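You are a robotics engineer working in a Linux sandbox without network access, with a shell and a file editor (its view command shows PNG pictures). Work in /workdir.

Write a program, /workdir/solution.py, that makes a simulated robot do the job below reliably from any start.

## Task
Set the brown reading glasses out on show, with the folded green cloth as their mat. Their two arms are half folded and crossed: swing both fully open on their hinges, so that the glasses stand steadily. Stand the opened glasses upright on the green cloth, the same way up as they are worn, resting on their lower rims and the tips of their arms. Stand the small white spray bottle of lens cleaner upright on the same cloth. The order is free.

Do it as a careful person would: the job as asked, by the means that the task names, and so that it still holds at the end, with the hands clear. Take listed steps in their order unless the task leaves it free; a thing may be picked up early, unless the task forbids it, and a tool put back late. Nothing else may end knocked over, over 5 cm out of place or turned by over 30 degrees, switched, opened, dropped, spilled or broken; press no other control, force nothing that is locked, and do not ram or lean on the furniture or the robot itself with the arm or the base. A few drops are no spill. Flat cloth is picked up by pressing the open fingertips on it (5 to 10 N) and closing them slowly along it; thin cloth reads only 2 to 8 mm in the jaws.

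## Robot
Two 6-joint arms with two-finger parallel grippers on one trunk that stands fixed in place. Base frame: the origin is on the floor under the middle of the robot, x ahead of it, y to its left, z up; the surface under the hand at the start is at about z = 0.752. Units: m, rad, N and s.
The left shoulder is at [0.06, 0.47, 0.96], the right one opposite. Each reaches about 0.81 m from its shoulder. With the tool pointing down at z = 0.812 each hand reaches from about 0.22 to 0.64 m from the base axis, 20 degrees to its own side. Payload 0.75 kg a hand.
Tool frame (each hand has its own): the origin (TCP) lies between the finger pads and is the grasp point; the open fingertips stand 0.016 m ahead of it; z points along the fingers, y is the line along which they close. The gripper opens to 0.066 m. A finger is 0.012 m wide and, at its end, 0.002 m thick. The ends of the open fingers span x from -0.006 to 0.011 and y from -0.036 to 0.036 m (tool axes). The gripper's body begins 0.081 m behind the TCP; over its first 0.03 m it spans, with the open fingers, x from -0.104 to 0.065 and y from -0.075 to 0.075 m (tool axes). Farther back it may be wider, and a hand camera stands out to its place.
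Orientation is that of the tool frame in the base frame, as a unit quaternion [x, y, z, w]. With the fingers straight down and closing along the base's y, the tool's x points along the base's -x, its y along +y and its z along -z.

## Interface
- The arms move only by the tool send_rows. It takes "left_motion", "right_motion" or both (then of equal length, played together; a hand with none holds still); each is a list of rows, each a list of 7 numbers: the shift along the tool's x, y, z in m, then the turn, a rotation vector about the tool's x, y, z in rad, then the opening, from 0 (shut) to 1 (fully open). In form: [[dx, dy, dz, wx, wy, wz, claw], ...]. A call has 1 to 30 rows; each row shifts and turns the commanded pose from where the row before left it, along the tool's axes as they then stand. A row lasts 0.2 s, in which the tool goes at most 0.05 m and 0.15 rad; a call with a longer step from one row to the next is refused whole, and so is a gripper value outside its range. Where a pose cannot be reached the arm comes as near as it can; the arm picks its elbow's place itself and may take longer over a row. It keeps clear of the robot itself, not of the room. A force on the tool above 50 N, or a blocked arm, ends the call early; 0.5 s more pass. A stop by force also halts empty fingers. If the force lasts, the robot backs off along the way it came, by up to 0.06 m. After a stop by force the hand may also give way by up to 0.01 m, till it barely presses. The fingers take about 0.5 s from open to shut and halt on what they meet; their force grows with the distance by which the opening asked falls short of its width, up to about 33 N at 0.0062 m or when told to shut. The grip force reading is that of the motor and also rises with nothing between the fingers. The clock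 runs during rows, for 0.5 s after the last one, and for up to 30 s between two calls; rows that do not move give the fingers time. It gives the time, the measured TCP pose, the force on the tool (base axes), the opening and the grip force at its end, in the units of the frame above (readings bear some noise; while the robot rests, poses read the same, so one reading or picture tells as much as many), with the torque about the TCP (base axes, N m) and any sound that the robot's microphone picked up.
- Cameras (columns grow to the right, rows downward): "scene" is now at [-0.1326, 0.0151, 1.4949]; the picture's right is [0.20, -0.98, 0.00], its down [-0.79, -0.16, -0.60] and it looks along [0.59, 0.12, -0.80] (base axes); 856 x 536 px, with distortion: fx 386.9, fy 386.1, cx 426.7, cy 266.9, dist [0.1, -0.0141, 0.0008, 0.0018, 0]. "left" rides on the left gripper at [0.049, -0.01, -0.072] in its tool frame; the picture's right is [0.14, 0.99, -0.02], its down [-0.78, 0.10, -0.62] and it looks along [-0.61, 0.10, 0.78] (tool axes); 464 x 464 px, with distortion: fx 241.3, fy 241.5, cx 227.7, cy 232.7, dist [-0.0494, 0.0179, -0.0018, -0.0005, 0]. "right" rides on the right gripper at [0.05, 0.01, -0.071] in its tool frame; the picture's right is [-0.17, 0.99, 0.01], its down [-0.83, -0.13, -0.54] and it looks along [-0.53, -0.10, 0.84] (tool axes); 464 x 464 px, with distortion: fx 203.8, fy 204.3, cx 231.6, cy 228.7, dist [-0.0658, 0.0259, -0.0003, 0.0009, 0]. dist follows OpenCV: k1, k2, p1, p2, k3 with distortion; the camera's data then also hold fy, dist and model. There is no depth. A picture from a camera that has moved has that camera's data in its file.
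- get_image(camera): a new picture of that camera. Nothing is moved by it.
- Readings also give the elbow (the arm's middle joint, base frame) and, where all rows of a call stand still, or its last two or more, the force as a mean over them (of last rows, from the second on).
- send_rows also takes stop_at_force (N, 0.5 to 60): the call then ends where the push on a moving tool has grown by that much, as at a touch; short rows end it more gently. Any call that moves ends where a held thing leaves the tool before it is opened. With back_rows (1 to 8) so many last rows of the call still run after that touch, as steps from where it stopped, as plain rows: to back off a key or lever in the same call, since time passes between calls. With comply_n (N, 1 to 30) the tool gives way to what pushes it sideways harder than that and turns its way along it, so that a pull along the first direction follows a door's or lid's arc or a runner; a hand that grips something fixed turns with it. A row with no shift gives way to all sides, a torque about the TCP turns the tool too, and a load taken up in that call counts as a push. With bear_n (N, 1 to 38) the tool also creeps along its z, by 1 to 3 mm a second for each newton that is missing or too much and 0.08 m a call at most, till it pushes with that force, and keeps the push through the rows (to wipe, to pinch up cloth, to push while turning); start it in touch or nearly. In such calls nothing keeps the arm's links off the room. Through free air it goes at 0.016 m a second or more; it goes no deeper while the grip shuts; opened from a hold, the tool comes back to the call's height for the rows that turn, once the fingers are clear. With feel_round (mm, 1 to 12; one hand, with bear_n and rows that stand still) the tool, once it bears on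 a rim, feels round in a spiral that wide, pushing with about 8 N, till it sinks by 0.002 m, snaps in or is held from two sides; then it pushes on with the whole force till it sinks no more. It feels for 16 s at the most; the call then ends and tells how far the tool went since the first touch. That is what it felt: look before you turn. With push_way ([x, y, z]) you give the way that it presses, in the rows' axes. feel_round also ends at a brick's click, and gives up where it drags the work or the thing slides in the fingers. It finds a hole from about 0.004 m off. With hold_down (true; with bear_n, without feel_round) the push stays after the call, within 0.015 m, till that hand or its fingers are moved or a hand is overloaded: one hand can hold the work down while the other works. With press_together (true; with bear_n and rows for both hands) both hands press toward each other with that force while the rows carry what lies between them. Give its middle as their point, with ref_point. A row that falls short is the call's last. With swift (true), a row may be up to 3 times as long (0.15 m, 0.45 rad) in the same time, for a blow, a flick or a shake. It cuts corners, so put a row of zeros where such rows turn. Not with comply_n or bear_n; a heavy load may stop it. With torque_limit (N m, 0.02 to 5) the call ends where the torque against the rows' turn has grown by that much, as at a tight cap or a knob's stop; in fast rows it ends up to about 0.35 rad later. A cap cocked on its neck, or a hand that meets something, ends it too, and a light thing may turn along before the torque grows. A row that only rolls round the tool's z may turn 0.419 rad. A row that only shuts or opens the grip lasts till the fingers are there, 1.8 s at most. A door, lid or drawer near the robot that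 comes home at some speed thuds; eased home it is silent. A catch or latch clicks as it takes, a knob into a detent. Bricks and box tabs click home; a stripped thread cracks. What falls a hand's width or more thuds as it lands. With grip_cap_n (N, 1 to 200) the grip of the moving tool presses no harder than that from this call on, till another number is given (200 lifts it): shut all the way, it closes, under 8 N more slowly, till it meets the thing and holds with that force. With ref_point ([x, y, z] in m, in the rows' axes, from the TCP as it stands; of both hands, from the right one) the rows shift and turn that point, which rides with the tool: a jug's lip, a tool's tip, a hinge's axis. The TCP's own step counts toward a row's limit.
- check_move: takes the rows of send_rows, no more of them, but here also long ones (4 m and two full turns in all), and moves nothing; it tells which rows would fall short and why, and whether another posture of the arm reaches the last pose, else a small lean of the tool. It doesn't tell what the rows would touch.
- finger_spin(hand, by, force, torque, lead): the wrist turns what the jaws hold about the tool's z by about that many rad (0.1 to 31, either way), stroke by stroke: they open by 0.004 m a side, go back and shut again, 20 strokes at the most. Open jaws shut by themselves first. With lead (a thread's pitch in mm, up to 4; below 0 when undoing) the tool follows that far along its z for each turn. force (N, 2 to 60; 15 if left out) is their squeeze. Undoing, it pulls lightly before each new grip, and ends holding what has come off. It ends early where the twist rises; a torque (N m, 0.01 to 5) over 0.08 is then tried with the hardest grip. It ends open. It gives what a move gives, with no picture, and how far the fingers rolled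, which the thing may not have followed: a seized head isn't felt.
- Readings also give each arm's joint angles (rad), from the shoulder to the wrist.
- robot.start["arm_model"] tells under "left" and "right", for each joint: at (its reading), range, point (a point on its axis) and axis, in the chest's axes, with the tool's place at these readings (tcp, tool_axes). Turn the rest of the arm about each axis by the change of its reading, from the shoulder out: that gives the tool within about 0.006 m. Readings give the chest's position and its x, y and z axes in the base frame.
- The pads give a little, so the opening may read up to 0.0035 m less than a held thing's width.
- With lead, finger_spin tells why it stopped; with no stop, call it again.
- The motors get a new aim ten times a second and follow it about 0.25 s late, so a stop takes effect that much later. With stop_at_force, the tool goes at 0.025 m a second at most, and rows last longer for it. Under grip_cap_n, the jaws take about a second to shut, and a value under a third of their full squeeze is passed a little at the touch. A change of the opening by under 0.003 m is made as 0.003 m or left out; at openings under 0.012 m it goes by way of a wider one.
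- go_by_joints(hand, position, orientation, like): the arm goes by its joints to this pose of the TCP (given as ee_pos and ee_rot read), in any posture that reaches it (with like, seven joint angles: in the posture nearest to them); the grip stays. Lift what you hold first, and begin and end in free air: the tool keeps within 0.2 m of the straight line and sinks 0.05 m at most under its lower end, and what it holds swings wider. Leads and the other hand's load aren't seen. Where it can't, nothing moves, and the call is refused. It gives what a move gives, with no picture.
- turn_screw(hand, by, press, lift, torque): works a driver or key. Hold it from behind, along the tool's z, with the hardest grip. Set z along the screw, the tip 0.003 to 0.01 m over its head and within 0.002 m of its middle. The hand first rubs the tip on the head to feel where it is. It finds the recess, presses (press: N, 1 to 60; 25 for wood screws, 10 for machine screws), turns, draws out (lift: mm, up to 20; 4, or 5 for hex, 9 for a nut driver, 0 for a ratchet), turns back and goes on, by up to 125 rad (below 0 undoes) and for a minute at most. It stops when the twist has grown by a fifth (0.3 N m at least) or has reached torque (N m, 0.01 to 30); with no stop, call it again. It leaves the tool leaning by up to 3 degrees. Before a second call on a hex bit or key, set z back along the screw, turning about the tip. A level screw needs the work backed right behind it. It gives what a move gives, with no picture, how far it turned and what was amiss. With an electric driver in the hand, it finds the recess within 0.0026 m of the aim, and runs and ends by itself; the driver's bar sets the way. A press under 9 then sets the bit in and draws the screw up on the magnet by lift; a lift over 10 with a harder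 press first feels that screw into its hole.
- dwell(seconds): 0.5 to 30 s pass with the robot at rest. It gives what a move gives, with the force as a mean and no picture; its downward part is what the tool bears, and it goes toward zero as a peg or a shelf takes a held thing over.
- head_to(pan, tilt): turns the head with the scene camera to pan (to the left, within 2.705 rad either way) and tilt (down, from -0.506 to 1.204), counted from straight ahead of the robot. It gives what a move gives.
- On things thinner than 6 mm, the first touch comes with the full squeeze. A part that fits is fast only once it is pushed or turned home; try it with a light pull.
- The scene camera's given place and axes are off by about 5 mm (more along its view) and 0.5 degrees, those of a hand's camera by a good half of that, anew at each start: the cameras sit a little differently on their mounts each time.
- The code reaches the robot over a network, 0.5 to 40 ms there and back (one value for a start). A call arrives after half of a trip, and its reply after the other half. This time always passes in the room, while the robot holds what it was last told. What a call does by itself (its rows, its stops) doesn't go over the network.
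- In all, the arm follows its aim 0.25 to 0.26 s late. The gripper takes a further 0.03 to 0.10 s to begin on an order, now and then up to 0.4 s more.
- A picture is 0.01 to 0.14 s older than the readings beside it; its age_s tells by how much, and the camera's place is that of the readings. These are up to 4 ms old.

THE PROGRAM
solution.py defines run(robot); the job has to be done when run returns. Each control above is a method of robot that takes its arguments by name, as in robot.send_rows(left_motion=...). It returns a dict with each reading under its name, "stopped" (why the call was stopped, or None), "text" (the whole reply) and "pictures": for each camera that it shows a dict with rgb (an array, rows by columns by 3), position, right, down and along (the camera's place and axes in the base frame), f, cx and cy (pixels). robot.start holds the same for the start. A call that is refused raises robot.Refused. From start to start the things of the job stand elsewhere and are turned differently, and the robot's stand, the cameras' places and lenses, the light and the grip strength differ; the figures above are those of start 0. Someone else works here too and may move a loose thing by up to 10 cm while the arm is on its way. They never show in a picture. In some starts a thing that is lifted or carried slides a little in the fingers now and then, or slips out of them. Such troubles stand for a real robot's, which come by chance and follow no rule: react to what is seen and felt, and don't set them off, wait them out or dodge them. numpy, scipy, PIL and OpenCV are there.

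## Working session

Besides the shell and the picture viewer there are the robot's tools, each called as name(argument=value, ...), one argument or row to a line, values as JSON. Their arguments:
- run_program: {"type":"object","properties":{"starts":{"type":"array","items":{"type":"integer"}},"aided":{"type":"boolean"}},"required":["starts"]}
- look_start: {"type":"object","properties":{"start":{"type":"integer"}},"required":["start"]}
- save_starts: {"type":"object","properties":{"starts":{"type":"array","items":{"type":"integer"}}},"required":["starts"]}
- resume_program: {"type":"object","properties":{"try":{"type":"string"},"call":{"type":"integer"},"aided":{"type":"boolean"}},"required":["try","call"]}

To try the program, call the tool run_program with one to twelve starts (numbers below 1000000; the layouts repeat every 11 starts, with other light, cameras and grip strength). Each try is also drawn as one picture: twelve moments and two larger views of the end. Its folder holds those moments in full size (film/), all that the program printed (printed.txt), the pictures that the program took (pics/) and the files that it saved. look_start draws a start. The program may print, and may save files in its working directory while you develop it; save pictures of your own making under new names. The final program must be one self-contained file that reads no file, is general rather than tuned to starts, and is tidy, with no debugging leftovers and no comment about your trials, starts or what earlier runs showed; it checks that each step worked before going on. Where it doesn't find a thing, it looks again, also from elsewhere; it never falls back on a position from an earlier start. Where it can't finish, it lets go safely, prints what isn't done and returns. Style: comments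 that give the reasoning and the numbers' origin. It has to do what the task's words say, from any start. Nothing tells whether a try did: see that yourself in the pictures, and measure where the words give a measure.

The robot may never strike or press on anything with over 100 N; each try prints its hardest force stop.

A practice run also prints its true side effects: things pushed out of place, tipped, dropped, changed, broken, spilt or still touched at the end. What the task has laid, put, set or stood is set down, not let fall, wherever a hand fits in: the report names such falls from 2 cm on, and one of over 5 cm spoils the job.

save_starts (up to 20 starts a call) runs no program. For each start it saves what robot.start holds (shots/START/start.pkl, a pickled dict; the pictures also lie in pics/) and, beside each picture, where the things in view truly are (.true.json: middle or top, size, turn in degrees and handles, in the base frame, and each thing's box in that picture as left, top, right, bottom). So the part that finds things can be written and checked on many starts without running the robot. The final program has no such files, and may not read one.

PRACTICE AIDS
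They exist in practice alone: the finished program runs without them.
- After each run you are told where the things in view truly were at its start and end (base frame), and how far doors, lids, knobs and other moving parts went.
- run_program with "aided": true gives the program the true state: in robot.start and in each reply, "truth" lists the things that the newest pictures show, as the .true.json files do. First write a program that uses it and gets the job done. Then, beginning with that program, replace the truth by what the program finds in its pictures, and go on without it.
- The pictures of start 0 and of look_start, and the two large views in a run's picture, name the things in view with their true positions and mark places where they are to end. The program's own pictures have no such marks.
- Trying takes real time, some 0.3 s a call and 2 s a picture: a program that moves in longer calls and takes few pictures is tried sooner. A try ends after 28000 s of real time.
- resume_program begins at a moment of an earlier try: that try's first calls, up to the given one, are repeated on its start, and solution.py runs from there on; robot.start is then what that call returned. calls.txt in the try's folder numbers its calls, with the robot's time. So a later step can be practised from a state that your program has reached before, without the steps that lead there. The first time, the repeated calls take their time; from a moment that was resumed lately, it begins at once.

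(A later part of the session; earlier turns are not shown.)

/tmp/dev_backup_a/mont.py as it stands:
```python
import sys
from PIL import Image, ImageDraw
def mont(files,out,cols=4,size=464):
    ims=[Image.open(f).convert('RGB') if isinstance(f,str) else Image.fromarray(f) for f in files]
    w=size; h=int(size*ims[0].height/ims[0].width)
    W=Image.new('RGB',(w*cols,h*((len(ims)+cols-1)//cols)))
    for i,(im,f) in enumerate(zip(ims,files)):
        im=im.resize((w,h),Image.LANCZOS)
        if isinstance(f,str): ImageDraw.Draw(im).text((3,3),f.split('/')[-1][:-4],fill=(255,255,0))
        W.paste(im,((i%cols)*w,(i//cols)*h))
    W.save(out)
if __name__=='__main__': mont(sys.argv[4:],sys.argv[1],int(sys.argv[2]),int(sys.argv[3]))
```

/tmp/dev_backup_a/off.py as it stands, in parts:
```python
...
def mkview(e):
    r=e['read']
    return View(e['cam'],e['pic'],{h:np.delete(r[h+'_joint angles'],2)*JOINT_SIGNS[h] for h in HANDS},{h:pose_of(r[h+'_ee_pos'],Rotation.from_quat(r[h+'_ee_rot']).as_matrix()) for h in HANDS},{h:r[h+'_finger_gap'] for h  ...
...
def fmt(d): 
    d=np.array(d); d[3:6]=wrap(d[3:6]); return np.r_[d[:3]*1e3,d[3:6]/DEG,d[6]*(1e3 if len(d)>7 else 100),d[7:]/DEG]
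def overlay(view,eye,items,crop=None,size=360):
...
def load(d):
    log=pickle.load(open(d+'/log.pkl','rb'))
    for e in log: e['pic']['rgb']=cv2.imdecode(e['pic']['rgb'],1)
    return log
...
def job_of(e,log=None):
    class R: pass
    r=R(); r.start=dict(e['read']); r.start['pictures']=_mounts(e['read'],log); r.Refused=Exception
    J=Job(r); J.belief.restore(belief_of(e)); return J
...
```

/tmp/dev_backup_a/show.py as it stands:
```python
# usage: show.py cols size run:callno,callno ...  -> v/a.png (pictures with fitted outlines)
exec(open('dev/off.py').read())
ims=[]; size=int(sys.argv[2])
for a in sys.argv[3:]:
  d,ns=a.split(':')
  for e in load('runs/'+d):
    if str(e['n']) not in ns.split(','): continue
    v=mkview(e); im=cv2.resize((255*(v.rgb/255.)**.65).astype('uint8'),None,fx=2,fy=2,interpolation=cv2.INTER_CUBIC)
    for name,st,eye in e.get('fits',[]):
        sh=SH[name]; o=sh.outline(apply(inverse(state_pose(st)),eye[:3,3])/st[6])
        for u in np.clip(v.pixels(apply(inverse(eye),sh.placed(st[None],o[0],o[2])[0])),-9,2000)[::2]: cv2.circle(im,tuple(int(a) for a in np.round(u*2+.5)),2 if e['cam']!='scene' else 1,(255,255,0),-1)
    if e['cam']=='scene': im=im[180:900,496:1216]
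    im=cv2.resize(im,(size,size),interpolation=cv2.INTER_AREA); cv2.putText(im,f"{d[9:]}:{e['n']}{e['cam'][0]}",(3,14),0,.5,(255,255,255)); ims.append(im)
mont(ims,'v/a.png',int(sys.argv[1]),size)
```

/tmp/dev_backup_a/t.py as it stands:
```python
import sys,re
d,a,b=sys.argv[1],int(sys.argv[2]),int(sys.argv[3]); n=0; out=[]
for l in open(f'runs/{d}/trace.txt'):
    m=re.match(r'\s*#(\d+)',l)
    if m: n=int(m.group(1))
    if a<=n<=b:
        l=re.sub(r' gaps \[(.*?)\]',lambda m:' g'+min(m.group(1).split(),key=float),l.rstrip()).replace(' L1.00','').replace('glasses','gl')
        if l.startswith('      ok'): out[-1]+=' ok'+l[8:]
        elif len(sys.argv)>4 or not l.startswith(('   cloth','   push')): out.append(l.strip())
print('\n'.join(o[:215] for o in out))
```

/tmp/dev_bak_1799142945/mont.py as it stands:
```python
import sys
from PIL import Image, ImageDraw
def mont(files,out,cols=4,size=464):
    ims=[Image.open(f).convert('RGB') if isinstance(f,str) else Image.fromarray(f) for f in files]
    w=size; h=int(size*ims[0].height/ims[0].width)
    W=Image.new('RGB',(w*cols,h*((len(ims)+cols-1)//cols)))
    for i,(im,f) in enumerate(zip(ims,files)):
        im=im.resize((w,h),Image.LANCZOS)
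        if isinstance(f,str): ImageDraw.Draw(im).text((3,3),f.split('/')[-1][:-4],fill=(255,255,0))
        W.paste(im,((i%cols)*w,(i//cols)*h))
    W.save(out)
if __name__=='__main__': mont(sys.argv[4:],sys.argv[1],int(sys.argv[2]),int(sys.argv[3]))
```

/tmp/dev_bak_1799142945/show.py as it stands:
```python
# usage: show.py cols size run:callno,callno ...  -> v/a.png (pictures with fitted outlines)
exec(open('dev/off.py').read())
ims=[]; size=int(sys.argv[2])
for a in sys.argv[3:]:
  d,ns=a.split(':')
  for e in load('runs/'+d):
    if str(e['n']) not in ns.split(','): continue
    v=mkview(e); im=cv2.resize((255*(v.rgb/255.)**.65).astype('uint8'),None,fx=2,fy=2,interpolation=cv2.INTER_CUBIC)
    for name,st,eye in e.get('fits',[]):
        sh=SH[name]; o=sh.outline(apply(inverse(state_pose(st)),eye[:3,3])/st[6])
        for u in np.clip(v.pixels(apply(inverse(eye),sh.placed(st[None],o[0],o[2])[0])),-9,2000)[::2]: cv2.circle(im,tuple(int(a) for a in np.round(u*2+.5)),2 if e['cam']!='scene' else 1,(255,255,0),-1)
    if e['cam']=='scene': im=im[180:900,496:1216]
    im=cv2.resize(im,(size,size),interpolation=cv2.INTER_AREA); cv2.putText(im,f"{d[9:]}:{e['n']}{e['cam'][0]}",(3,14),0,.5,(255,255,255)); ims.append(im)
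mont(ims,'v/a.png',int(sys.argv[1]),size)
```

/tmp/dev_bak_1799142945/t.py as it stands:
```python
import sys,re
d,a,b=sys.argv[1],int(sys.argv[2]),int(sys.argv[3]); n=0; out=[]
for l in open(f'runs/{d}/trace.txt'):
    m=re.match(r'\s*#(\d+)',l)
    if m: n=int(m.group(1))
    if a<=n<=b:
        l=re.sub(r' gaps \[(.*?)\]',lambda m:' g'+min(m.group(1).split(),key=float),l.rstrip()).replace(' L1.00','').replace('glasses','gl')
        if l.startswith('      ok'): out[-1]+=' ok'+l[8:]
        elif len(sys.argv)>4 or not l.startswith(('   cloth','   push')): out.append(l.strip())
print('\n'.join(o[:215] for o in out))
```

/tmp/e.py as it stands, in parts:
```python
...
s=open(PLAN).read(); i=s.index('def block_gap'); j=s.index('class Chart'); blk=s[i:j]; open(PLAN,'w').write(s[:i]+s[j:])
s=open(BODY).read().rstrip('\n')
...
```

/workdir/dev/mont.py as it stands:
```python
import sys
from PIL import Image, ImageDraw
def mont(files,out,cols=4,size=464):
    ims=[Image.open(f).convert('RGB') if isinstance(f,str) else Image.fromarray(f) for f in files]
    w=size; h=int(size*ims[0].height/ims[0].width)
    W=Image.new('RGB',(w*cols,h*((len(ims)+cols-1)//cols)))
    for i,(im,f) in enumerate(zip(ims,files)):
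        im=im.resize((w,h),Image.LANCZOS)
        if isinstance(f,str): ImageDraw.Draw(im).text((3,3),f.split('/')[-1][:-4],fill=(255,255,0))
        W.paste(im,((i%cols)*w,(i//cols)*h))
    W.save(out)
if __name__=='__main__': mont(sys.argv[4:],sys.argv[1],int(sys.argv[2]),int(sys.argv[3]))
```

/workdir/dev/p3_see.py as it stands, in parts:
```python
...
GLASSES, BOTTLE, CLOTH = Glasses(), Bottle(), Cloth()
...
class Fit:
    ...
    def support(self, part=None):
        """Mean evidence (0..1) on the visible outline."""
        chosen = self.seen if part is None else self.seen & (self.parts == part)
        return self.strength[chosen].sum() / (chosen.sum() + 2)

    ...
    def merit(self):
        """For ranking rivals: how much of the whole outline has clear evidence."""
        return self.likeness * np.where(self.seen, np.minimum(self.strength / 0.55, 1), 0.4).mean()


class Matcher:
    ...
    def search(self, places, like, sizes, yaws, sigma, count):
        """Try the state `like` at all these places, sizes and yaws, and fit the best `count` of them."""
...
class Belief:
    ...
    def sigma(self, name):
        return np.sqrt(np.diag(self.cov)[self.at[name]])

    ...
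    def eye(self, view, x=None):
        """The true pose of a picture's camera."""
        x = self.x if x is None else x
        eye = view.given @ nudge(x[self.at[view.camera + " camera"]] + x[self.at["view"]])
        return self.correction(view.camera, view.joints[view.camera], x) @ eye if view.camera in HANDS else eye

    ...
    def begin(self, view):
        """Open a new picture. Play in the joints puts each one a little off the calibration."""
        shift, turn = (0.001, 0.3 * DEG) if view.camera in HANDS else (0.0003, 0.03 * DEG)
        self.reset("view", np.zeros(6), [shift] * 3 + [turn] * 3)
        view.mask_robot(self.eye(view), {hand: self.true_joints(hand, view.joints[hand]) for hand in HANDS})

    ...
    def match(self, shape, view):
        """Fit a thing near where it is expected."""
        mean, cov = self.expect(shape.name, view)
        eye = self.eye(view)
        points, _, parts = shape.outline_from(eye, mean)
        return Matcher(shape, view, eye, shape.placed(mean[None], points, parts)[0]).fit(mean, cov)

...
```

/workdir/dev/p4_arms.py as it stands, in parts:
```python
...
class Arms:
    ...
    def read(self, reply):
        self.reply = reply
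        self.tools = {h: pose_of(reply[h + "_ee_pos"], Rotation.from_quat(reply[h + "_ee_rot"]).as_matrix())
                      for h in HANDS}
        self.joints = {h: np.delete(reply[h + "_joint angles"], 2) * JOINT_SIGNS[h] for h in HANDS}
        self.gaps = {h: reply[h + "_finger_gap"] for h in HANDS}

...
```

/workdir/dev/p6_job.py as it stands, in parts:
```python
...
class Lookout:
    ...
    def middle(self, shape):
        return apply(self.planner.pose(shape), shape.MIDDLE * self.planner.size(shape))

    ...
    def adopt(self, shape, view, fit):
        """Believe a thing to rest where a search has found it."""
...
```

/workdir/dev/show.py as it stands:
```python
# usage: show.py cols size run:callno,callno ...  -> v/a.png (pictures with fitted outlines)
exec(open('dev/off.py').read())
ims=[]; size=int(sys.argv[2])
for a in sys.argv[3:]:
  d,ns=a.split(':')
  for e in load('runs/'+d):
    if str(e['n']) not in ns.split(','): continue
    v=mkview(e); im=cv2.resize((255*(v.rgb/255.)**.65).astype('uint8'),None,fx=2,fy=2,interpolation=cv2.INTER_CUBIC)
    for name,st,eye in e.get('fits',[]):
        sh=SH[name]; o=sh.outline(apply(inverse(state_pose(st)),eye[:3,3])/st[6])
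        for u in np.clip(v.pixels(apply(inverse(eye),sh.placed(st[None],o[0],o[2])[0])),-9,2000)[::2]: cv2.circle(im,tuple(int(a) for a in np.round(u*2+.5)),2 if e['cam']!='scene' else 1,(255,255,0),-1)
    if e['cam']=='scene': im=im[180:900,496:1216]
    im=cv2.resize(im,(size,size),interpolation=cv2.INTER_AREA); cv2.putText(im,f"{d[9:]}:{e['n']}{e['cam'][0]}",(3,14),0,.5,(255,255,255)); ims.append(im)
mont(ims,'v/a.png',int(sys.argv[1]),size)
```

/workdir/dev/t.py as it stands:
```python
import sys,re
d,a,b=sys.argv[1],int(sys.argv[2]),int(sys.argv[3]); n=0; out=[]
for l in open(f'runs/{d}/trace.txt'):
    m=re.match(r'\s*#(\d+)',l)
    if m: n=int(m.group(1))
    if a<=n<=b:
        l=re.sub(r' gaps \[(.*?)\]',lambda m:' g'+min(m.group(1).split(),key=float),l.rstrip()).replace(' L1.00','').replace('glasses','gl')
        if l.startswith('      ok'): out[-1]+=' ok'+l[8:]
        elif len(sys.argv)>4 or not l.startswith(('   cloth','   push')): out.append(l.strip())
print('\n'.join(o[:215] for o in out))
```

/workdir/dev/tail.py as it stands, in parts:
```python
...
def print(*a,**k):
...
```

```bash
cd /workdir && python3 dev/t.py 047_start332 1 300 | cut -c1-190
```

```text
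#1 t=0 find cloth
#5 search cloth scene ['0.79/0.76@[0.25 0.02]', '0.79/0.76@[0.25 0.02]', '0.79/0.76@[0.26 0.02]'] ok [282 22 696 -115 -0 0 93] err [-10.3 3.3 14.7 0.1 -0.0 0.0 0.8]
#7 l:cloth sup 0.72 seen 1.00 sur 2.1 [0.72] g66.0
#7 l:cloth sup 0.51 seen 1.00 sur 1.9 [0.51] g66.0
#7 l:cloth sup 0.50 seen 1.00 sur 2.1 [0.50] g66.0
#7 l:cloth sup 0.56 seen 1.00 sur 2.8 [0.56] g66.0
#7 l:cloth sup 0.72 seen 1.00 sur 2.1 [0.72] g66.0 ok [288 20 690 -114 -0 -0 92] err [-4.0 1.2 8.1 1.0 -0.1 -0.1 0.0]
#7 t=19 find gl
#10 search gl scene ['0.96/0.58@[0.49 -0.11]', '0.96/0.58@[0.49 -0.11]', '0.95/0.58@[0.49 -0.11]'] ok [490 -106 692 178 0 0 126 34 41] err [-1.5 1.1 8.6 0.6 0.1 0.5 -2.7 -1.4 0.0] fold [35.4
#12 r:gl sup 0.76 seen 1.00 sur 1.3 [0.76 0.74 0.68] g66.0 ok [492 -106 690 178 0 0 128 35 42] err [0.1 1.9 6.9 0.4 0.1 0.5 -1.3 -0.1 0.5] fold [35.4 41.4]
#12 t=32 find bottle
#15 search bottle scene ['0.79/0.71@[0.53 0.08]', '0.79/0.71@[0.53 0.08]', '0.79/0.70@[0.53 0.08]'] ok [530 76 692 -172 -0 0 94] err [0.1 3.1 9.0 0.0 0.0 0.0 0.8]
#17 l:bottle sup 0.69 seen 1.00 sur 1.5 L0.76 [0.42 0.86 0.72] g66.0 ok [532 76 690 -173 -0 0 93] err [2.2 2.6 6.6 0.0 0.1 0.0 0.1]
#17 t=44 pick_up gl 1
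grasp right z [-0.72 0.00 -0.69] x [-0.69 0.00 0.72]
#20 r:gl sup 0.75 seen 1.00 sur 1.3 [0.72 0.75 0.73] g66.0 ok [491 -108 690 178 -0 0 128 35 42] err [-0.6 -0.3 7.1 0.2 -0.0 0.6 -1.4 0.1 0.5] fold [35.4 41.4]
#22 r:gl sup 0.77 seen 0.93 sur 1.8 [0.77 0.64 0.77] g66.0 ok [492 -109 690 178 -0 0 128 36 42] err [0.1 -1.7 6.7 0.6 -0.1 0.4 -1.0 0.1 0.6] fold [35.4 41.4]
#26 r:gl sup 0.54 seen 0.78 sur 0.9 [0.44 0.35 0.74] g26.0
#30 r:gl sup 0.70 seen 0.44 sur 1.2 [0.50 0.66 0.77] g2.7
#30 t=72 open_arm 1 right
#35 l:gl sup 0.54 seen 0.80 sur 1.9 [0.41 0.54 0.63] g2.7 ok [315 -46 723 -57 6 1 129 35 42] err [-1.4 2.5 5.3 0.3 -0.2 0.8 -0.9 -0.3 0.4] fold [35.5 41.8]
#37 l:gl sup 0.50 seen 0.63 sur 2.0 [0.46 0.54 0.44] g0.0 ok [315 -49 724 -57 3 1 129 35 43] err [-1.1 -0.2 5.4 0.5 -2.4 -0.1 -0.9 -0.9 1.4] fold [35.5 41.8]
#44 l:gl sup 0.62 seen 0.71 sur 0.7 [0.49 0.65 0.62] g2.7 ok [314 -48 723 -57 4 0 129 -0 42] err [-0.7 0.3 6.3 1.0 -1.5 0.8 -0.3 -0.3 1.1] fold [-0.0 41.0]
#44 t=108 open_arm 2 right
#47 l:gl sup 0.62 seen 0.72 sur 0.3 [0.46 0.66 0.64] g2.7 ok [314 -48 723 -57 4 1 129 -0 42] err [-0.7 0.8 6.6 1.2 -1.6 1.6 -0.4 -0.2 1.0] fold [-0.0 41.0]
#49 l:gl sup 0.61 seen 0.72 sur 1.6 [0.50 0.65 0.65] g0.0 ok [315 -48 723 -58 4 -0 129 -0 42] err [-0.1 0.4 5.2 -0.1 -1.4 -0.4 -0.1 -0.2 1.1] fold [-0.0 41.1]
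#56 l:gl sup 0.64 seen 0.75 sur 0.8 [0.48 0.66 0.70] g2.7 ok [314 -46 724 -57 5 1 129 1 1] err [0.2 2.2 7.6 0.4 -0.5 1.9 -0.5 0.9 1.0] fold [-0.0 0.0]
#56 t=126 stand_on_cloth gl right
#60 l:gl sup 0.67 seen 0.71 sur 0.6 [0.60 0.57 0.74] g2.7 ok [292 -0 724 -25 -0 0 129 1 0] err [-1.0 1.0 5.5 0.3 -0.5 0.7 0.3 1.2 0.5] fold [-0.0 0.0]
#60 l:cloth sup 0.66 seen 0.89 sur 0.5 [0.66] g2.7 ok [291 19 687 -115 -0 -0 93] err [-1.2 0.9 5.7 -0.3 -0.1 -0.1 0.6]
#60 t=140 put_down gl right
#72 r:gl sup 0.64 seen 1.00 sur 1.2 [0.72 0.53 0.50] g65.6 ok [292 -2 700 -25 0 -1 129 0 0] err [-0.1 0.0 3.4 0.7 -0.8 -0.2 -0.0 0.5 0.4] fold [-0.0 0.0]
#72 r:cloth sup 0.56 seen 1.00 sur 2.1 [0.56] g65.6 ok [292 18 686 -115 0 -0 93] err [-0.9 -0.5 4.0 -0.3 0.3 -0.0 0.4]
#72 t=157 pick_up bottle
grasp left z [-0.04 0.50 -0.87] x [0.06 -0.86 -0.50]
#75 l:bottle sup 0.76 seen 1.00 sur 1.5 L0.96 [0.65 0.76 0.79] g65.6 ok [531 73 687 -173 0 0 92] err [0.4 0.0 3.4 0.0 0.2 0.0 -0.3]
#77 l:bottle sup 0.78 seen 1.00 sur 0.5 L0.80 [0.74 0.71 0.81] g65.6 ok [530 73 687 -174 0 0 92] err [0.1 0.3 3.3 0.0 0.2 0.0 -0.3]
#82 l:bottle sup 0.75 seen 1.00 sur 0.7 L0.79 [0.70 0.70 0.80] g57.6
#85 t=181 stand_on_cloth bottle left
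#92 l:bottle sup 0.78 seen 0.65 sur 0.6 L0.73 [0.80 0.68 0.73] g28.7 ok [291 19 716 99 1 1 92] err [0.3 -0.6 3.5 0.0 1.2 0.0 -0.3]
#94 r:bottle sup 0.77 seen 0.41 sur 1.0 L0.63 [0.57 0.75 0.66] g28.7 ok [291 18 716 100 1 1 92] err [0.5 -0.6 3.1 0.0 1.0 0.0 -0.4]
#94 r:cloth sup 0.47 seen 0.36 sur 1.6 [0.47] g28.7
#96 r:cloth sup 0.45 seen 0.25 sur 0.9 [0.45] g28.7
#98 r:cloth sup 0.45 seen 0.41 sur 1.2 [0.45] g28.7
Setback: the cloth: not where expected
#98 t=201 free_hands
#99 l:bottle sup 0.79 seen 0.65 sur 0.1 L0.75 [0.80 0.70 0.74] g28.7 ok [291 18 716 101 1 1 92] err [0.6 -0.4 3.3 0.0 1.0 0.0 -0.4]
#101 r:bottle sup 0.73 seen 0.49 sur 0.8 L0.62 [0.59 0.68 0.72] g28.7 ok [292 18 716 101 1 0 92] err [1.0 -0.5 3.1 0.0 0.8 0.0 -0.6]
#101 t=205 set_aside bottle left
#108 l:bottle sup 0.72 seen 0.65 sur 0.2 L0.51 [0.78 0.61 0.65] g28.7 ok [440 152 723 180 -0 -1 92] err [0.4 0.3 2.4 0.0 1.0 1.0 -0.6]
#110 r:bottle sup 0.62 seen 0.46 sur 1.3 L0.66 [0.56 0.66 0.52] g28.7 ok [440 152 723 -180 -0 -1 92] err [0.1 0.6 2.2 0.0 0.9 1.0 -0.4]
#110 t=223 put_down bottle left
#117 l:bottle sup 0.68 seen 1.00 sur 0.4 L0.59 [0.62 0.68 0.66] g41.1 ok [443 149 686 -178 1 0 92] err [0.0 0.2 2.5 0.0 0.7 0.0 -0.4]
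#121 l:bottle sup 0.68 seen 1.00 sur 0.4 L0.80 [0.61 0.66 0.70] g66.0 ok [443 149 686 -178 0 0 92] err [-0.5 0.4 2.4 0.0 0.3 0.0 -0.5]
#121 l:cloth sup 0.65 seen 0.71 sur 1.3 [0.65] g66.0 ok [291 18 684 -115 0 -0 93] err [-2.0 -0.0 2.3 0.1 0.0 -0.2 0.7]
#121 t=238 find cloth
#124 search cloth left ['0.99/0.67@[0.30 0.01]', '0.98/0.67@[0.30 0.01]', '0.98/0.67@[0.31 0.02]'] ok [308 6 683 -25 1 -0 93] err [15.2 -12.4 1.3 89.8 0.9 -0.3 0.4]
#126 l:cloth sup 0.44 seen 1.00 sur 1.2 [0.44] g66.0
#126 l:cloth sup 0.46 seen 1.00 sur 2.5 [0.46] g66.0
#126 l:cloth sup 0.38 seen 1.00 sur 1.6 [0.38] g66.0
#126 l:cloth sup 0.48 seen 1.00 sur 1.3 [0.48] g66.0
#126 l:cloth sup 0.48 seen 1.00 sur 1.3 [0.48] g66.0 ok [309 9 683 -115 1 -0 93] err [16.5 -9.7 1.4 0.1 0.8 -0.2 1.0]
#126 t=248 pick_up gl
grasp right z [0.00 0.00 -1.00] x [-1.00 0.00 -0.00]
#129 r:gl sup 0.64 seen 1.00 sur 1.6 [0.56 0.66 0.71] g66.0 ok [292 -2 699 -25 1 -1 129 0 0] err [-0.6 0.0 2.5 0.6 -0.8 -0.4 -0.2 0.4 0.4] fold [-0.0 0.0]
#131 r:gl sup 0.55 seen 0.63 sur 1.2 [0.51 0.59 0.53] g66.0 ok [292 -3 698 -25 1 -1 129 0 0] err [-0.1 -0.3 1.9 0.6 -0.8 -0.4 -0.0 0.2 0.3] fold [-0.0 0.0]
#137 r:gl sup 0.41 seen 0.52 sur 0.9 [0.40 0.00 0.37] g26.2
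#141 r:gl sup 0.56 seen 0.23 sur 1.2 [0.48 0.62 0.26] g1.5
#141 t=272 stand_on_cloth gl right
#144 l:gl sup 0.61 seen 0.86 sur 0.9 [0.46 0.67 0.69] g1.5 ok [303 -10 719 -25 1 2 129 1 -1] err [1.1 -0.7 3.1 -0.8 0.9 -0.6 0.1 1.0 -0.7] fold [0.0 0.0]
#144 l:cloth sup 0.44 seen 1.00 sur 1.3 [0.44] g1.5 ok [310 8 682 -114 1 -0 93] err [18.2 -10.3 0.6 0.6 0.8 -0.0 0.9]
#144 t=279 put_down gl right
#157 r:gl sup 0.66 seen 1.00 sur 1.2 [0.70 0.55 0.60] g66.0 ok [313 -10 694 -23 -0 -1 129 1 -0] err [0.2 0.3 0.4 0.4 -1.0 -1.3 -0.1 0.6 -0.5] fold [0.0 0.0]
#157 r:cloth sup 0.28 seen 1.00 sur 1.4 [0.28] g66.0
#157 t=297 pick_up bottle
grasp left z [-0.49 0.10 -0.87] x [0.85 -0.17 -0.50]
#160 l:bottle sup 0.62 seen 1.00 sur 0.9 L0.43 [0.54 0.65 0.60] g66.0 ok [443 148 686 -177 0 -0 93] err [-0.6 -0.8 2.1 0.0 0.3 0.0 -0.1]
#162 l:bottle sup 0.66 seen 1.00 sur 0.4 L0.53 [0.58 0.66 0.68] g66.0 ok [443 148 686 -177 0 -0 93] err [-0.7 -0.7 2.2 0.0 0.3 0.0 -0.1]
#165 l:bottle sup 0.67 seen 1.00 sur 1.1 L0.20 [0.58 0.66 0.69] g57.0
#168 t=320 stand_on_cloth bottle left
#177 l:bottle sup 0.80 seen 0.66 sur 0.6 L0.68 [0.79 0.74 0.72] g28.4 ok [310 8 714 36 2 0 93] err [-0.1 -0.3 1.4 0.0 2.1 1.0 -0.1]
#179 r:bottle sup 0.75 seen 0.29 sur 0.3 L0.80 [0.52 0.68 0.68] g28.4 ok [310 8 714 36 2 0 93] err [-0.1 -0.6 1.2 0.0 2.0 0.0 -0.1]
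#179 r:cloth sup 0.28 seen 0.78 sur 2.8 [0.28] g28.4
#181 r:cloth sup 0.26 seen 0.85 sur 1.4 [0.26] g28.4
#183 r:cloth sup 0.41 seen 0.84 sur 3.3 [0.41] g28.4 ok [309 10 684 -114 1 -0 93] err [16.9 -8.4 2.0 0.4 0.6 -0.4 0.5]
#183 t=343 put_down bottle left
#191 l:bottle sup 0.76 seen 0.82 sur 1.7 L0.65 [0.71 0.73 0.71] g41.0 ok [311 5 695 35 9 2 93] err [-1.8 1.0 2.4 0.0 1.6 11.0 -0.1]
#195 l:bottle sup 0.26 seen 1.00 sur 1.9 L0.00 [0.33 0.18 0.24] g66.0
#197 l:bottle sup 0.27 seen 1.00 sur 1.4 L0.00 [0.35 0.19 0.22] g66.0
Setback: the bottle: not where expected
#197 t=364 free_hands
#197 t=364 find bottle
#200 search bottle left ['0.80/0.85@[0.36 -0.04]L', '0.80/0.86@[0.37 -0.04]L', '0.79/0.86@[0.37 -0.04]L'] ok [367 -39 705 154 -0 89 93] err [-3.5 5.0 8.3 0.0 2.7 90.0 -0.1]
#202 l:bottle sup 0.86 seen 1.00 sur 1.0 L0.80 [0.81 0.86 0.79] g66.0 ok [369 -40 703 156 -0 87 93] err [-2.6 4.3 7.4 0.0 4.9 90.0 -0.1]
#202 t=380 pick_up bottle
grasp left z [-0.00 -0.77 -0.64] x [0.00 0.64 -0.77]
#204 l:bottle sup 0.84 seen 1.00 sur 2.5 L0.80 [0.75 0.85 0.79] g66.0 ok [368 -43 703 153 1 90 93] err [-1.6 0.2 5.9 0.0 1.2 90.0 0.1]
#206 l:bottle sup 0.82 seen 1.00 sur 1.6 L0.79 [0.68 0.88 0.78] g66.0 ok [368 -43 702 152 1 91 93] err [-0.8 0.1 4.5 0.0 0.2 90.0 0.2]
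#211 l:bottle sup 0.74 seen 1.00 sur 1.7 L0.74 [0.56 0.81 0.80] g55.9
#214 t=410 stand_on_cloth bottle left
#215 !! ['stopped in row 1 (left hand): the held thing left the tool; the commanded pose is now the measured one']
Setback: the left hand was stopped: stopped in row 1 (left hand): the held thing left the tool; the commanded pose is now the measured one
#215 t=412 free_hands
#215 t=412 let_go bottle left
#221 t=421 find bottle
#223 search bottle left ['0.69/0.67@[0.39 -0.03]L', '0.69/0.66@[0.39 -0.03]L', '0.69/0.66@[0.39 -0.03]L'] ok [393 -33 701 70 0 90 93] err [-1.4 -1.2 2.8 0.0 0.2 90.0 0.3]
#226 r:bottle sup 0.70 seen 1.00 sur 0.9 L0.57 [0.59 0.73 0.72] g66.0 ok [394 -32 701 70 0 90 93] err [-0.3 -0.3 3.0 0.0 0.3 90.0 0.2]
#226 t=438 pick_up bottle
grasp right z [0.00 -0.97 0.26] x [0.00 -0.26 -0.97]
#228 r:bottle sup 0.70 seen 1.00 sur 0.9 L0.72 [0.54 0.74 0.78] g66.0 ok [395 -32 701 70 0 90 93] err [-0.0 0.3 3.2 0.0 0.4 90.0 0.3]
#230 r:bottle sup 0.69 seen 1.00 sur 0.8 L0.80 [0.51 0.75 0.79] g66.0 ok [395 -32 701 70 0 90 93] err [0.5 0.4 3.0 0.0 0.4 90.0 0.3]
#234 r:bottle sup 0.65 seen 1.00 sur 0.8 L0.73 [0.52 0.64 0.78] g58.1
#237 t=462 stand_on_cloth bottle right
#237 t=462 set_aside bottle right
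#242 r:bottle sup 0.55 seen 0.71 sur 1.3 L0.79 [0.62 0.46 0.45] g27.9 ok [461 -95 729 -2 -2 82 93] err [-0.1 0.2 5.7 0.0 4.1 86.0 0.3]
#245 l:bottle sup 0.66 seen 0.69 sur 2.3 L0.78 [0.52 0.67 0.69] g27.9 ok [462 -94 730 -3 1 83 93] err [0.5 0.6 5.4 0.0 4.3 86.0 0.2]
#245 t=477 put_down bottle right
#256 r:bottle sup 0.58 seen 1.00 sur 0.9 L0.80 [0.59 0.44 0.69] g40.3 ok [464 -90 703 1 -0 91 93] err [1.4 -0.4 4.0 0.0 0.8 90.0 0.2]
#260 r:bottle sup 0.65 seen 1.00 sur 0.9 L0.80 [0.66 0.53 0.69] g66.0 ok [464 -89 702 1 -0 90 93] err [1.3 -0.0 3.7 0.0 0.3 90.0 0.1]
#260 r:cloth sup 0.02 seen 0.21 sur 0.0 L0.00 [0.02] g66.0
#260 t=496 pick_up bottle
grasp right z [-0.00 -0.77 -0.64] x [-0.00 -0.64 0.77]
#265 r:bottle sup 0.56 seen 1.00 sur 0.6 L0.40 [0.50 0.56 0.57] g66.0 ok [464 -89 702 1 0 90 93] err [1.2 0.3 3.4 0.0 0.4 90.0 0.1]
#267 r:bottle sup 0.51 seen 1.00 sur 0.5 L0.47 [0.39 0.51 0.63] g66.0
Setback: the bottle: not where expected
#267 t=523 free_hands
#269 t=526 find bottle
#271 search bottle right ['0.72/0.59@[0.46 -0.09]L', '0.70/0.58@[0.46 -0.09]L', '0.57/0.46@[0.45 -0.18]'] ok [464 -87 701 1 0 90 93] err [1.5 2.9 3.2 0.0 0.2 90.0 0.0]
#273 r:bottle sup 0.51 seen 1.00 sur 1.3 L0.79 [0.53 0.37 0.61] g66.0
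#275 r:bottle sup 0.47 seen 1.00 sur 0.9 L0.80 [0.29 0.47 0.69] g66.0
#278 search bottle scene ['0.70/0.69@[0.40 -0.51]L', '0.68/0.68@[0.40 -0.51]L', '0.68/0.70@[0.40 -0.51]L'] ok [403 -508 702 -176 -0 90 93] err [-63.1 -341.9 3.9 0.0 0.0 90.0 0.1]
#280 r:bottle sup 0.56 seen 1.00 sur 1.3 L0.79 [0.55 0.69 0.21] g66.0
#282 r:bottle sup 0.61 seen 1.00 sur 1.5 L0.80 [0.56 0.74 0.35] g66.0 ok [403 -510 703 -176 0 90 93] err [-62.9 -343.4 4.8 0.0 177.2 90.0 0.2]
#282 t=557 pick_up bottle
grasp right z [-0.13 -0.75 -0.64] x [0.11 0.63 -0.77]
#284 r:bottle sup 0.53 seen 1.00 sur 1.7 L0.80 [0.53 0.64 0.24] g66.0
#287 r:bottle sup 0.48 seen 1.00 sur 2.5 L0.00 [0.44 0.61 0.22] g66.0
Setback: the bottle: not where expected
#287 t=576 free_hands
#287 t=576 find bottle
#289 search bottle right ['0.50/0.56@[0.41 -0.46]', '0.49/0.52@[0.42 -0.52]L', '0.48/0.65@[0.41 -0.55]L'] ok [403 -455 682 144 2 -2 93] err [-61.6 -327.5 22.1 0.0 89.6 90.0 -0.1]
#291 r:bottle sup 0.41 seen 1.00 sur 1.6 L0.73 [0.37 0.47 0.28] g66.0
#293 r:bottle sup 0.33 seen 1.00 sur 1.6 L0.28 [0.30 0.36 0.30] g66.0
#296 search bottle scene ['0.70/0.69@[0.41 -0.51]L', '0.69/0.69@[0.40 -0.51]L', '0.65/0.66@[0.60 -0.17]L'] ok [405 -510 702 -174 -0 90 93] err [-61.9 -344.0 4.3 0.0 0.0 90.0 0.2]
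#298 r:bottle sup 0.54 seen 1.00 sur 1.1 L0.78 [0.51 0.68 0.22] g66.0
#300 r:bottle sup 0.60 seen 1.00 sur 1.4 L0.79 [0.56 0.71 0.37] g66.0 ok [404 -511 703 -175 0 90 93] err [-62.2 -344.5 4.8 0.0 176.3 90.0 0.2]
#300 t=610 pick_up bottle
grasp right z [-0.13 -0.75 -0.64] x [0.11 0.63 -0.77]
```

```bash
cd /workdir && python3 dev/show.py 4 360 047_start332:94,96,98,124,126,191,267,282
```

```text
(no output)
```

View /workdir/v/a.png

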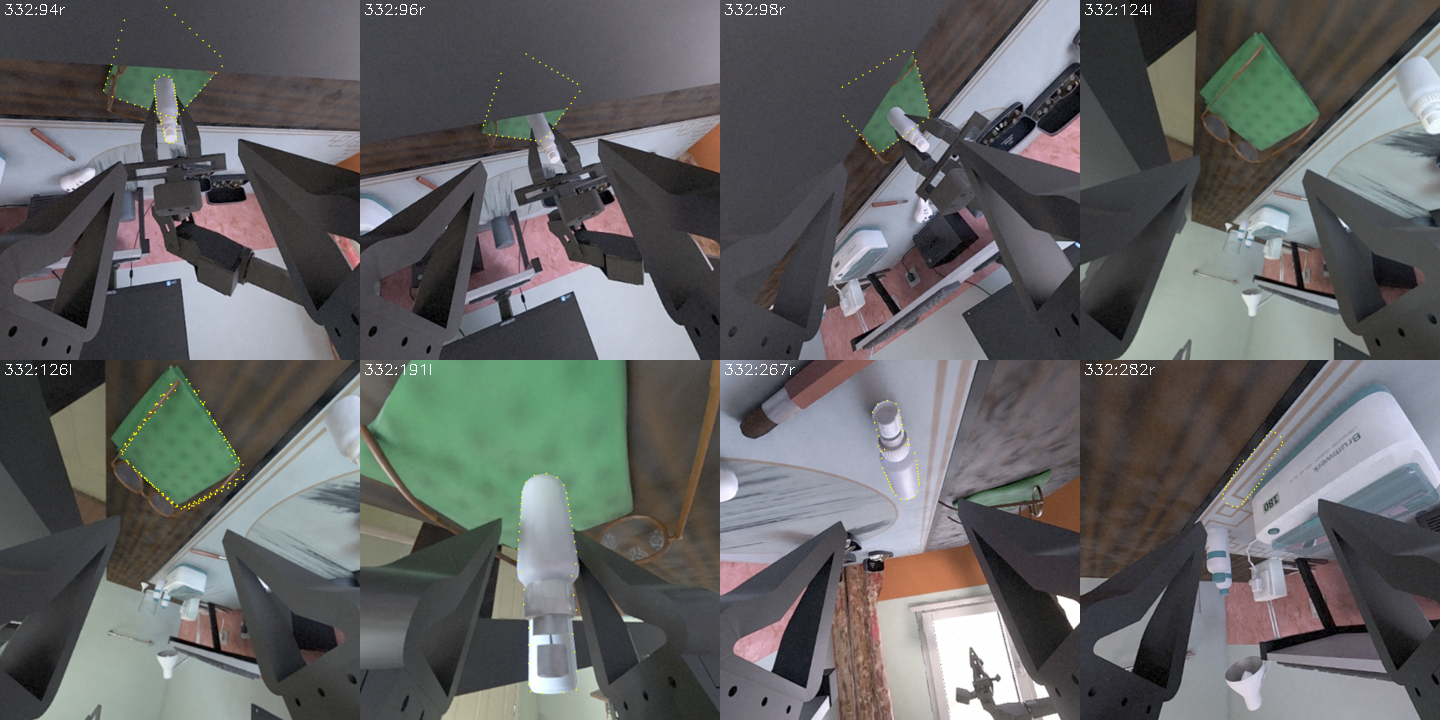

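```bash
cd /workdir && grep -E "^ *(trav |miss )?(1[12][0-9]) " runs/047_start332/moves.txt | cut -c1-170 | tail -14; cat dev/off.py; cat > dev/t41.py <<'E'
exec(open('dev/off.py').read())
for e in load('runs/047_start332'):
    if e['n'] in (121,124,126): print(e['n'],e['pic']['age_s'],e['pic']['position'],e['pic']['along'],e['truth'].get('folded cleaning cloth',{}).get('corners'))
E
python3 dev/t41.py
```

```text
118 233.1 left 1 [0.4467, 0.1516, 0.7319] [0.504, 0.771, 0.0, 1.682, 0.923, 0.614, -1.716] F [5.8, -3.3, -2.9] gap 0.0592 0.0 other 0.066
119 234.8 left 6 [0.4473, 0.1982, 0.8103] [0.408, 0.536, 0.0, 1.798, 0.791, 0.737, -1.632] F [13.8, -7.4, -7.6] gap 0.0592 0.1 other 0.066
120 237.7 left 11 [0.4411, 0.2346, 0.8622] [0.272, 0.374, 0.0, 1.955, 1.021, 0.815, -1.335] F [14.2, -4.9, -7.4] gap 0.066 0.0 other 0.066
  trav 120 [-0.2 -0.4 -0.7]
122 243.2 right 23 [0.3414, -0.3987, 1.115] [0.237, -0.342, 0.0, 1.751, 0.014, 1.539, 0.0] F [10.3, 4.3, 5.1] gap 0.066 0.0 other 0.066
  trav 122 [1.0 -0.8 -0.2]
123 245.8 left 10 [0.3149, 0.1137, 0.8877] [0.74, 0.281, 0.0, 1.899, 0.656, 0.841, -0.942] F [-1.8, 1.4, -9.2] gap 0.066 0.0 other 0.066
  trav 123 [1.0 0.9 0.7]
125 247.8 left 4 [0.3271, 0.0944, 0.8827] [0.756, 0.351, 0.0, 1.805, 0.642, 0.855, -0.892] F [-11.5, 11.2, -0.4] gap 0.066 0.0 other 0.066
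  trav 125 [-1.6 -0.6 -1.1]
127 253.6 left 21 [0.3443, 0.4939, 1.1178] [-0.108, -0.356, 0.0, 1.752, 0.035, 1.552, 0.101] F [1.5, -1.8, -9.4] gap 0.066 0.2 other 0.066
  trav 127 [-1.2 -1.4 1.6]
128 259.9 right 28 [0.2779, 0.0246, 0.8692] [1.18, 0.696, 0.0, 1.159, -0.07, 1.215, 1.901] F [-6.5, -16.8, 1.5] gap 0.066 0.0 other 0.066
  trav 128 [-4.0 -0.7 0.7]
import sys,pickle,glob,time,os; sys.path.insert(0,'dev')
from mont import mont
for f in ('p1_kin','p2_body','p3_see','p4_arms','p5_plan','p6_job'):
    if os.path.exists(f'dev/{f}.py'): exec(compile(open(f'dev/{f}.py').read(),f'dev/{f}.py','exec'))
np.set_printoptions(precision=1,suppress=True,linewidth=200)
def mkview(e):
    r=e['read']
    return View(e['cam'],e['pic'],{h:np.delete(r[h+'_joint angles'],2)*JOINT_SIGNS[h] for h in HANDS},{h:pose_of(r[h+'_ee_pos'],Rotation.from_quat(r[h+'_ee_rot']).as_matrix()) for h in HANDS},{h:r[h+'_finger_gap'] for h in HANDS})
def true_state(T,name):
    if name=='glasses':
        l,r=T['reading glasses left temple'],T['reading glasses right temple']
        a,b=np.array(l['pivot']),np.array(r['pivot']); D=(np.linalg.norm(a-b)+T['reading glasses']['size'][0]*.954)/2; X=unit(a-b); Z=np.array(l['axis']); Z=unit(Z-X*(Z@X))
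        R=np.c_[X,np.cross(Z,X),Z]@rot_x(1.4*DEG)
        return np.r_[pose_state(pose_of((a+b)/2-R@[0,-.3,.231]*D,R),np.zeros(6)),D,l['now']*DEG,r['now']*DEG]
    if name=='bottle':
        b=T['spray bottle']; return np.r_[b['centre'][:2],b['foot_top_z'][0],0,0,0,b['size'][2]/.083]
    c=T['folded cleaning cloth']; k=np.array(c['corners'])[:,:2]; e1=(k[1]-k[0]+k[2]-k[3])/2; e2=(k[2]-k[1]+k[3]-k[0])/2
    if np.linalg.norm(e1)>np.linalg.norm(e2): e1,e2=e2,e1
    s=(np.linalg.norm(e1)+np.linalg.norm(e2))/(.1486+.167)
    return np.r_[k.mean(0),c['centre'][2]-.01*s,heading(e1),0,0,s]
def fmt(d): 
    d=np.array(d); d[3:6]=wrap(d[3:6]); return np.r_[d[:3]*1e3,d[3:6]/DEG,d[6]*(1e3 if len(d)>7 else 100),d[7:]/DEG]
def overlay(view,eye,items,crop=None,size=360):
    im=(255*(view.rgb/255.)**.7).astype('uint8'); im[view.clear==0]=im[view.clear==0]//2+np.uint8([0,0,60]); Z=3
    im=cv2.resize(im,None,fx=Z,fy=Z,interpolation=cv2.INTER_CUBIC); allp=[]
    for shape,st,col in items:
        o=shape.outline(apply(inverse(state_pose(st)),eye[:3,3])/st[6]); px=view.pixels(apply(inverse(eye),shape.placed(st[None],o[0],o[2])[0])); allp.append(px)
        rad=max(1,int(np.ptp(px,axis=0).max()/70+.5))
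        for u in np.clip(px,-9,2000): cv2.circle(im,tuple(int(a) for a in np.round(u*Z+1)),min(rad,3),col,-1)
    p=np.clip(np.vstack(allp),0,[view.width,view.height])*Z; c=(p.min(0)+p.max(0))/2; h=max(np.ptp(p,axis=0).max()*.62,40) if crop is None else crop*Z
    return cv2.resize(cv2.getRectSubPix(im,(int(2*h),int(2*h)),tuple(map(float,c))),(size,size),interpolation=cv2.INTER_AREA)
SH={'glasses':GLASSES,'bottle':BOTTLE,'cloth':CLOTH}
def load(d):
    log=pickle.load(open(d+'/log.pkl','rb'))
    for e in log: e['pic']['rgb']=cv2.imdecode(e['pic']['rgb'],1)
    return log
def belief_of(e):
    B=Belief(); B.x,B.cov,B.at,B.holder=[a.copy() for a in e['belief']]; return B
def _mounts(read,log):
    out={}
    for h in HANDS:
        src=[(x['read'],x['pic']) for x in log or [] if x['cam']==h]
        if not src: s=pickle.load(open('shots/0/start.pkl','rb')); src=[(s,s['pictures'][h])]
        r,p=src[0]; T=lambda r:pose_of(r[h+'_ee_pos'],Rotation.from_quat(r[h+'_ee_rot']).as_matrix()); M=T(read)@inverse(T(r)); p=dict(p)
        p['position']=apply(M,np.array(p['position']))
        for k in('right','down','along'): p[k]=M[:3,:3]@p[k]
        out[h]=p
    return out
def state_at(d,n):
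    log=load('runs/'+d); e=[x for x in log if x['n']>=n][0]; J=job_of(e,log); T=[x['truth'] for x in log]
    for sh,k in((GLASSES,'reading glasses'),(BOTTLE,'spray bottle')):
        B=belief_of([x for x in log if sh.name in x['belief'][2]][1]); J.planner.found_at[sh]=apply(state_pose(B[sh.name]),sh.MIDDLE*B[sh.name][6])
    return J
def job_of(e,log=None):
    class R: pass
    r=R(); r.start=dict(e['read']); r.start['pictures']=_mounts(e['read'],log); r.Refused=Exception
    J=Job(r); J.belief.restore(belief_of(e)); return J
import json
def shot(n):
    s=pickle.load(open(f'shots/{n}/start.pkl','rb')); T={}
    for f in glob.glob(f'shots/{n}/pics/*.true.json'):
        j=json.load(open(f)); T.update({t['name']:t for t in (j if isinstance(j,list) else [v for v in j.values() if isinstance(v,list) and v and isinstance(v[0],dict)][0] if any(isinstance(v,list) and v for v in j.values()) else [])})
    return s,T
SHOTS=sorted((int(os.path.basename(d)) for d in glob.glob('shots/*') if os.path.exists(d+'/start.pkl')),key=lambda n:(n%11,n))
121 0.042 [0.4 0.3 0.9] [ 0.5 -0.8 -0.4] [[0.391, 0.048, 0.693], [0.251, 0.113, 0.694], [0.194, -0.011, 0.695], [0.334, -0.076, 0.692]]
124 0.034 [0.3 0.2 0.9] [ 0.2 -0.8 -0.5] [[0.391, 0.048, 0.693], [0.251, 0.113, 0.694], [0.194, -0.011, 0.695], [0.334, -0.076, 0.692]]
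126 0.048 [0.3 0.2 0.9] [ 0.2 -0.8 -0.5] [[0.391, 0.048, 0.693], [0.251, 0.113, 0.694], [0.194, -0.011, 0.695], [0.334, -0.076, 0.692]]
```

```bash
cd /workdir && cat > dev/t41.py <<'E'
exec(open('dev/off.py').read())
log=load('runs/047_start332'); e=[x for x in log if x['n']==124][0]; J=job_of(e,log); B=J.belief
v=mkview(e); B.begin(v); eye=B.eye(v)
print('belief',fmt(B['cloth'])); m=B.match(CLOTH,v); print('match',fmt(m.state),m.support(),m.merit())
f=J.lookout.search(CLOTH,v,np.r_[J.lookout.middle(CLOTH)[:2],J.planner.desk])
for x in f[:8]: print(fmt(x.state),round(x.merit(),3),round(x.support(),2),round(x.surprise,1))
ims=[overlay(v,eye,[(CLOTH,s.state,(255,255,0))],size=450) for s in (m,f[0])]
J.lookout.adopt(CLOTH,v,f[0]); print(fmt(B['cloth']),fmt(B.sigma('cloth')))
ims.append(overlay(v,B.eye(v),[(CLOTH,B['cloth'],(255,255,0))],size=450)); mont(ims,'v/a.png',3,450)
E
python3 dev/t41.py
```

```text
belief [ 290.5   18.5  684.1 -114.6    0.    -0.2   92.9]
match [ 291.    18.6  683.9 -114.7    0.1   -0.1   92.8] 0.654164384051067 0.9630373
[303.7  14.2 684.6 -27.5   8.9  -5.6  87.4] 0.987 0.67 5.7
[303.6  14.3 684.7 -27.5   9.   -5.7  87.3] 0.987 0.67 4.0
[ 291.1   19.6  685.2 -114.9    0.1   -0.2   92.3] 0.968 0.66 2.5
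[ 291.1   19.4  685.  -114.9    0.1   -0.3   92.4] 0.965 0.66 1.5
[ 291.1   19.4  685.  -114.9    0.1   -0.3   92.4] 0.965 0.66 2.7
[ 291.    19.2  684.7 -114.9    0.1   -0.3   92.5] 0.964 0.66 3.8
[ 291.    19.4  684.9 -114.8    0.    -0.1   92.3] 0.964 0.66 3.7
[307.9  15.8 684.5  61.9  11.2   9.8  85.7] 0.943 0.64 6.5
[307.8   6.1 683.1 -24.9   0.9  -0.3  92.5] [3.  3.  2.6 1.2 0.5 0.5 0.5]
```

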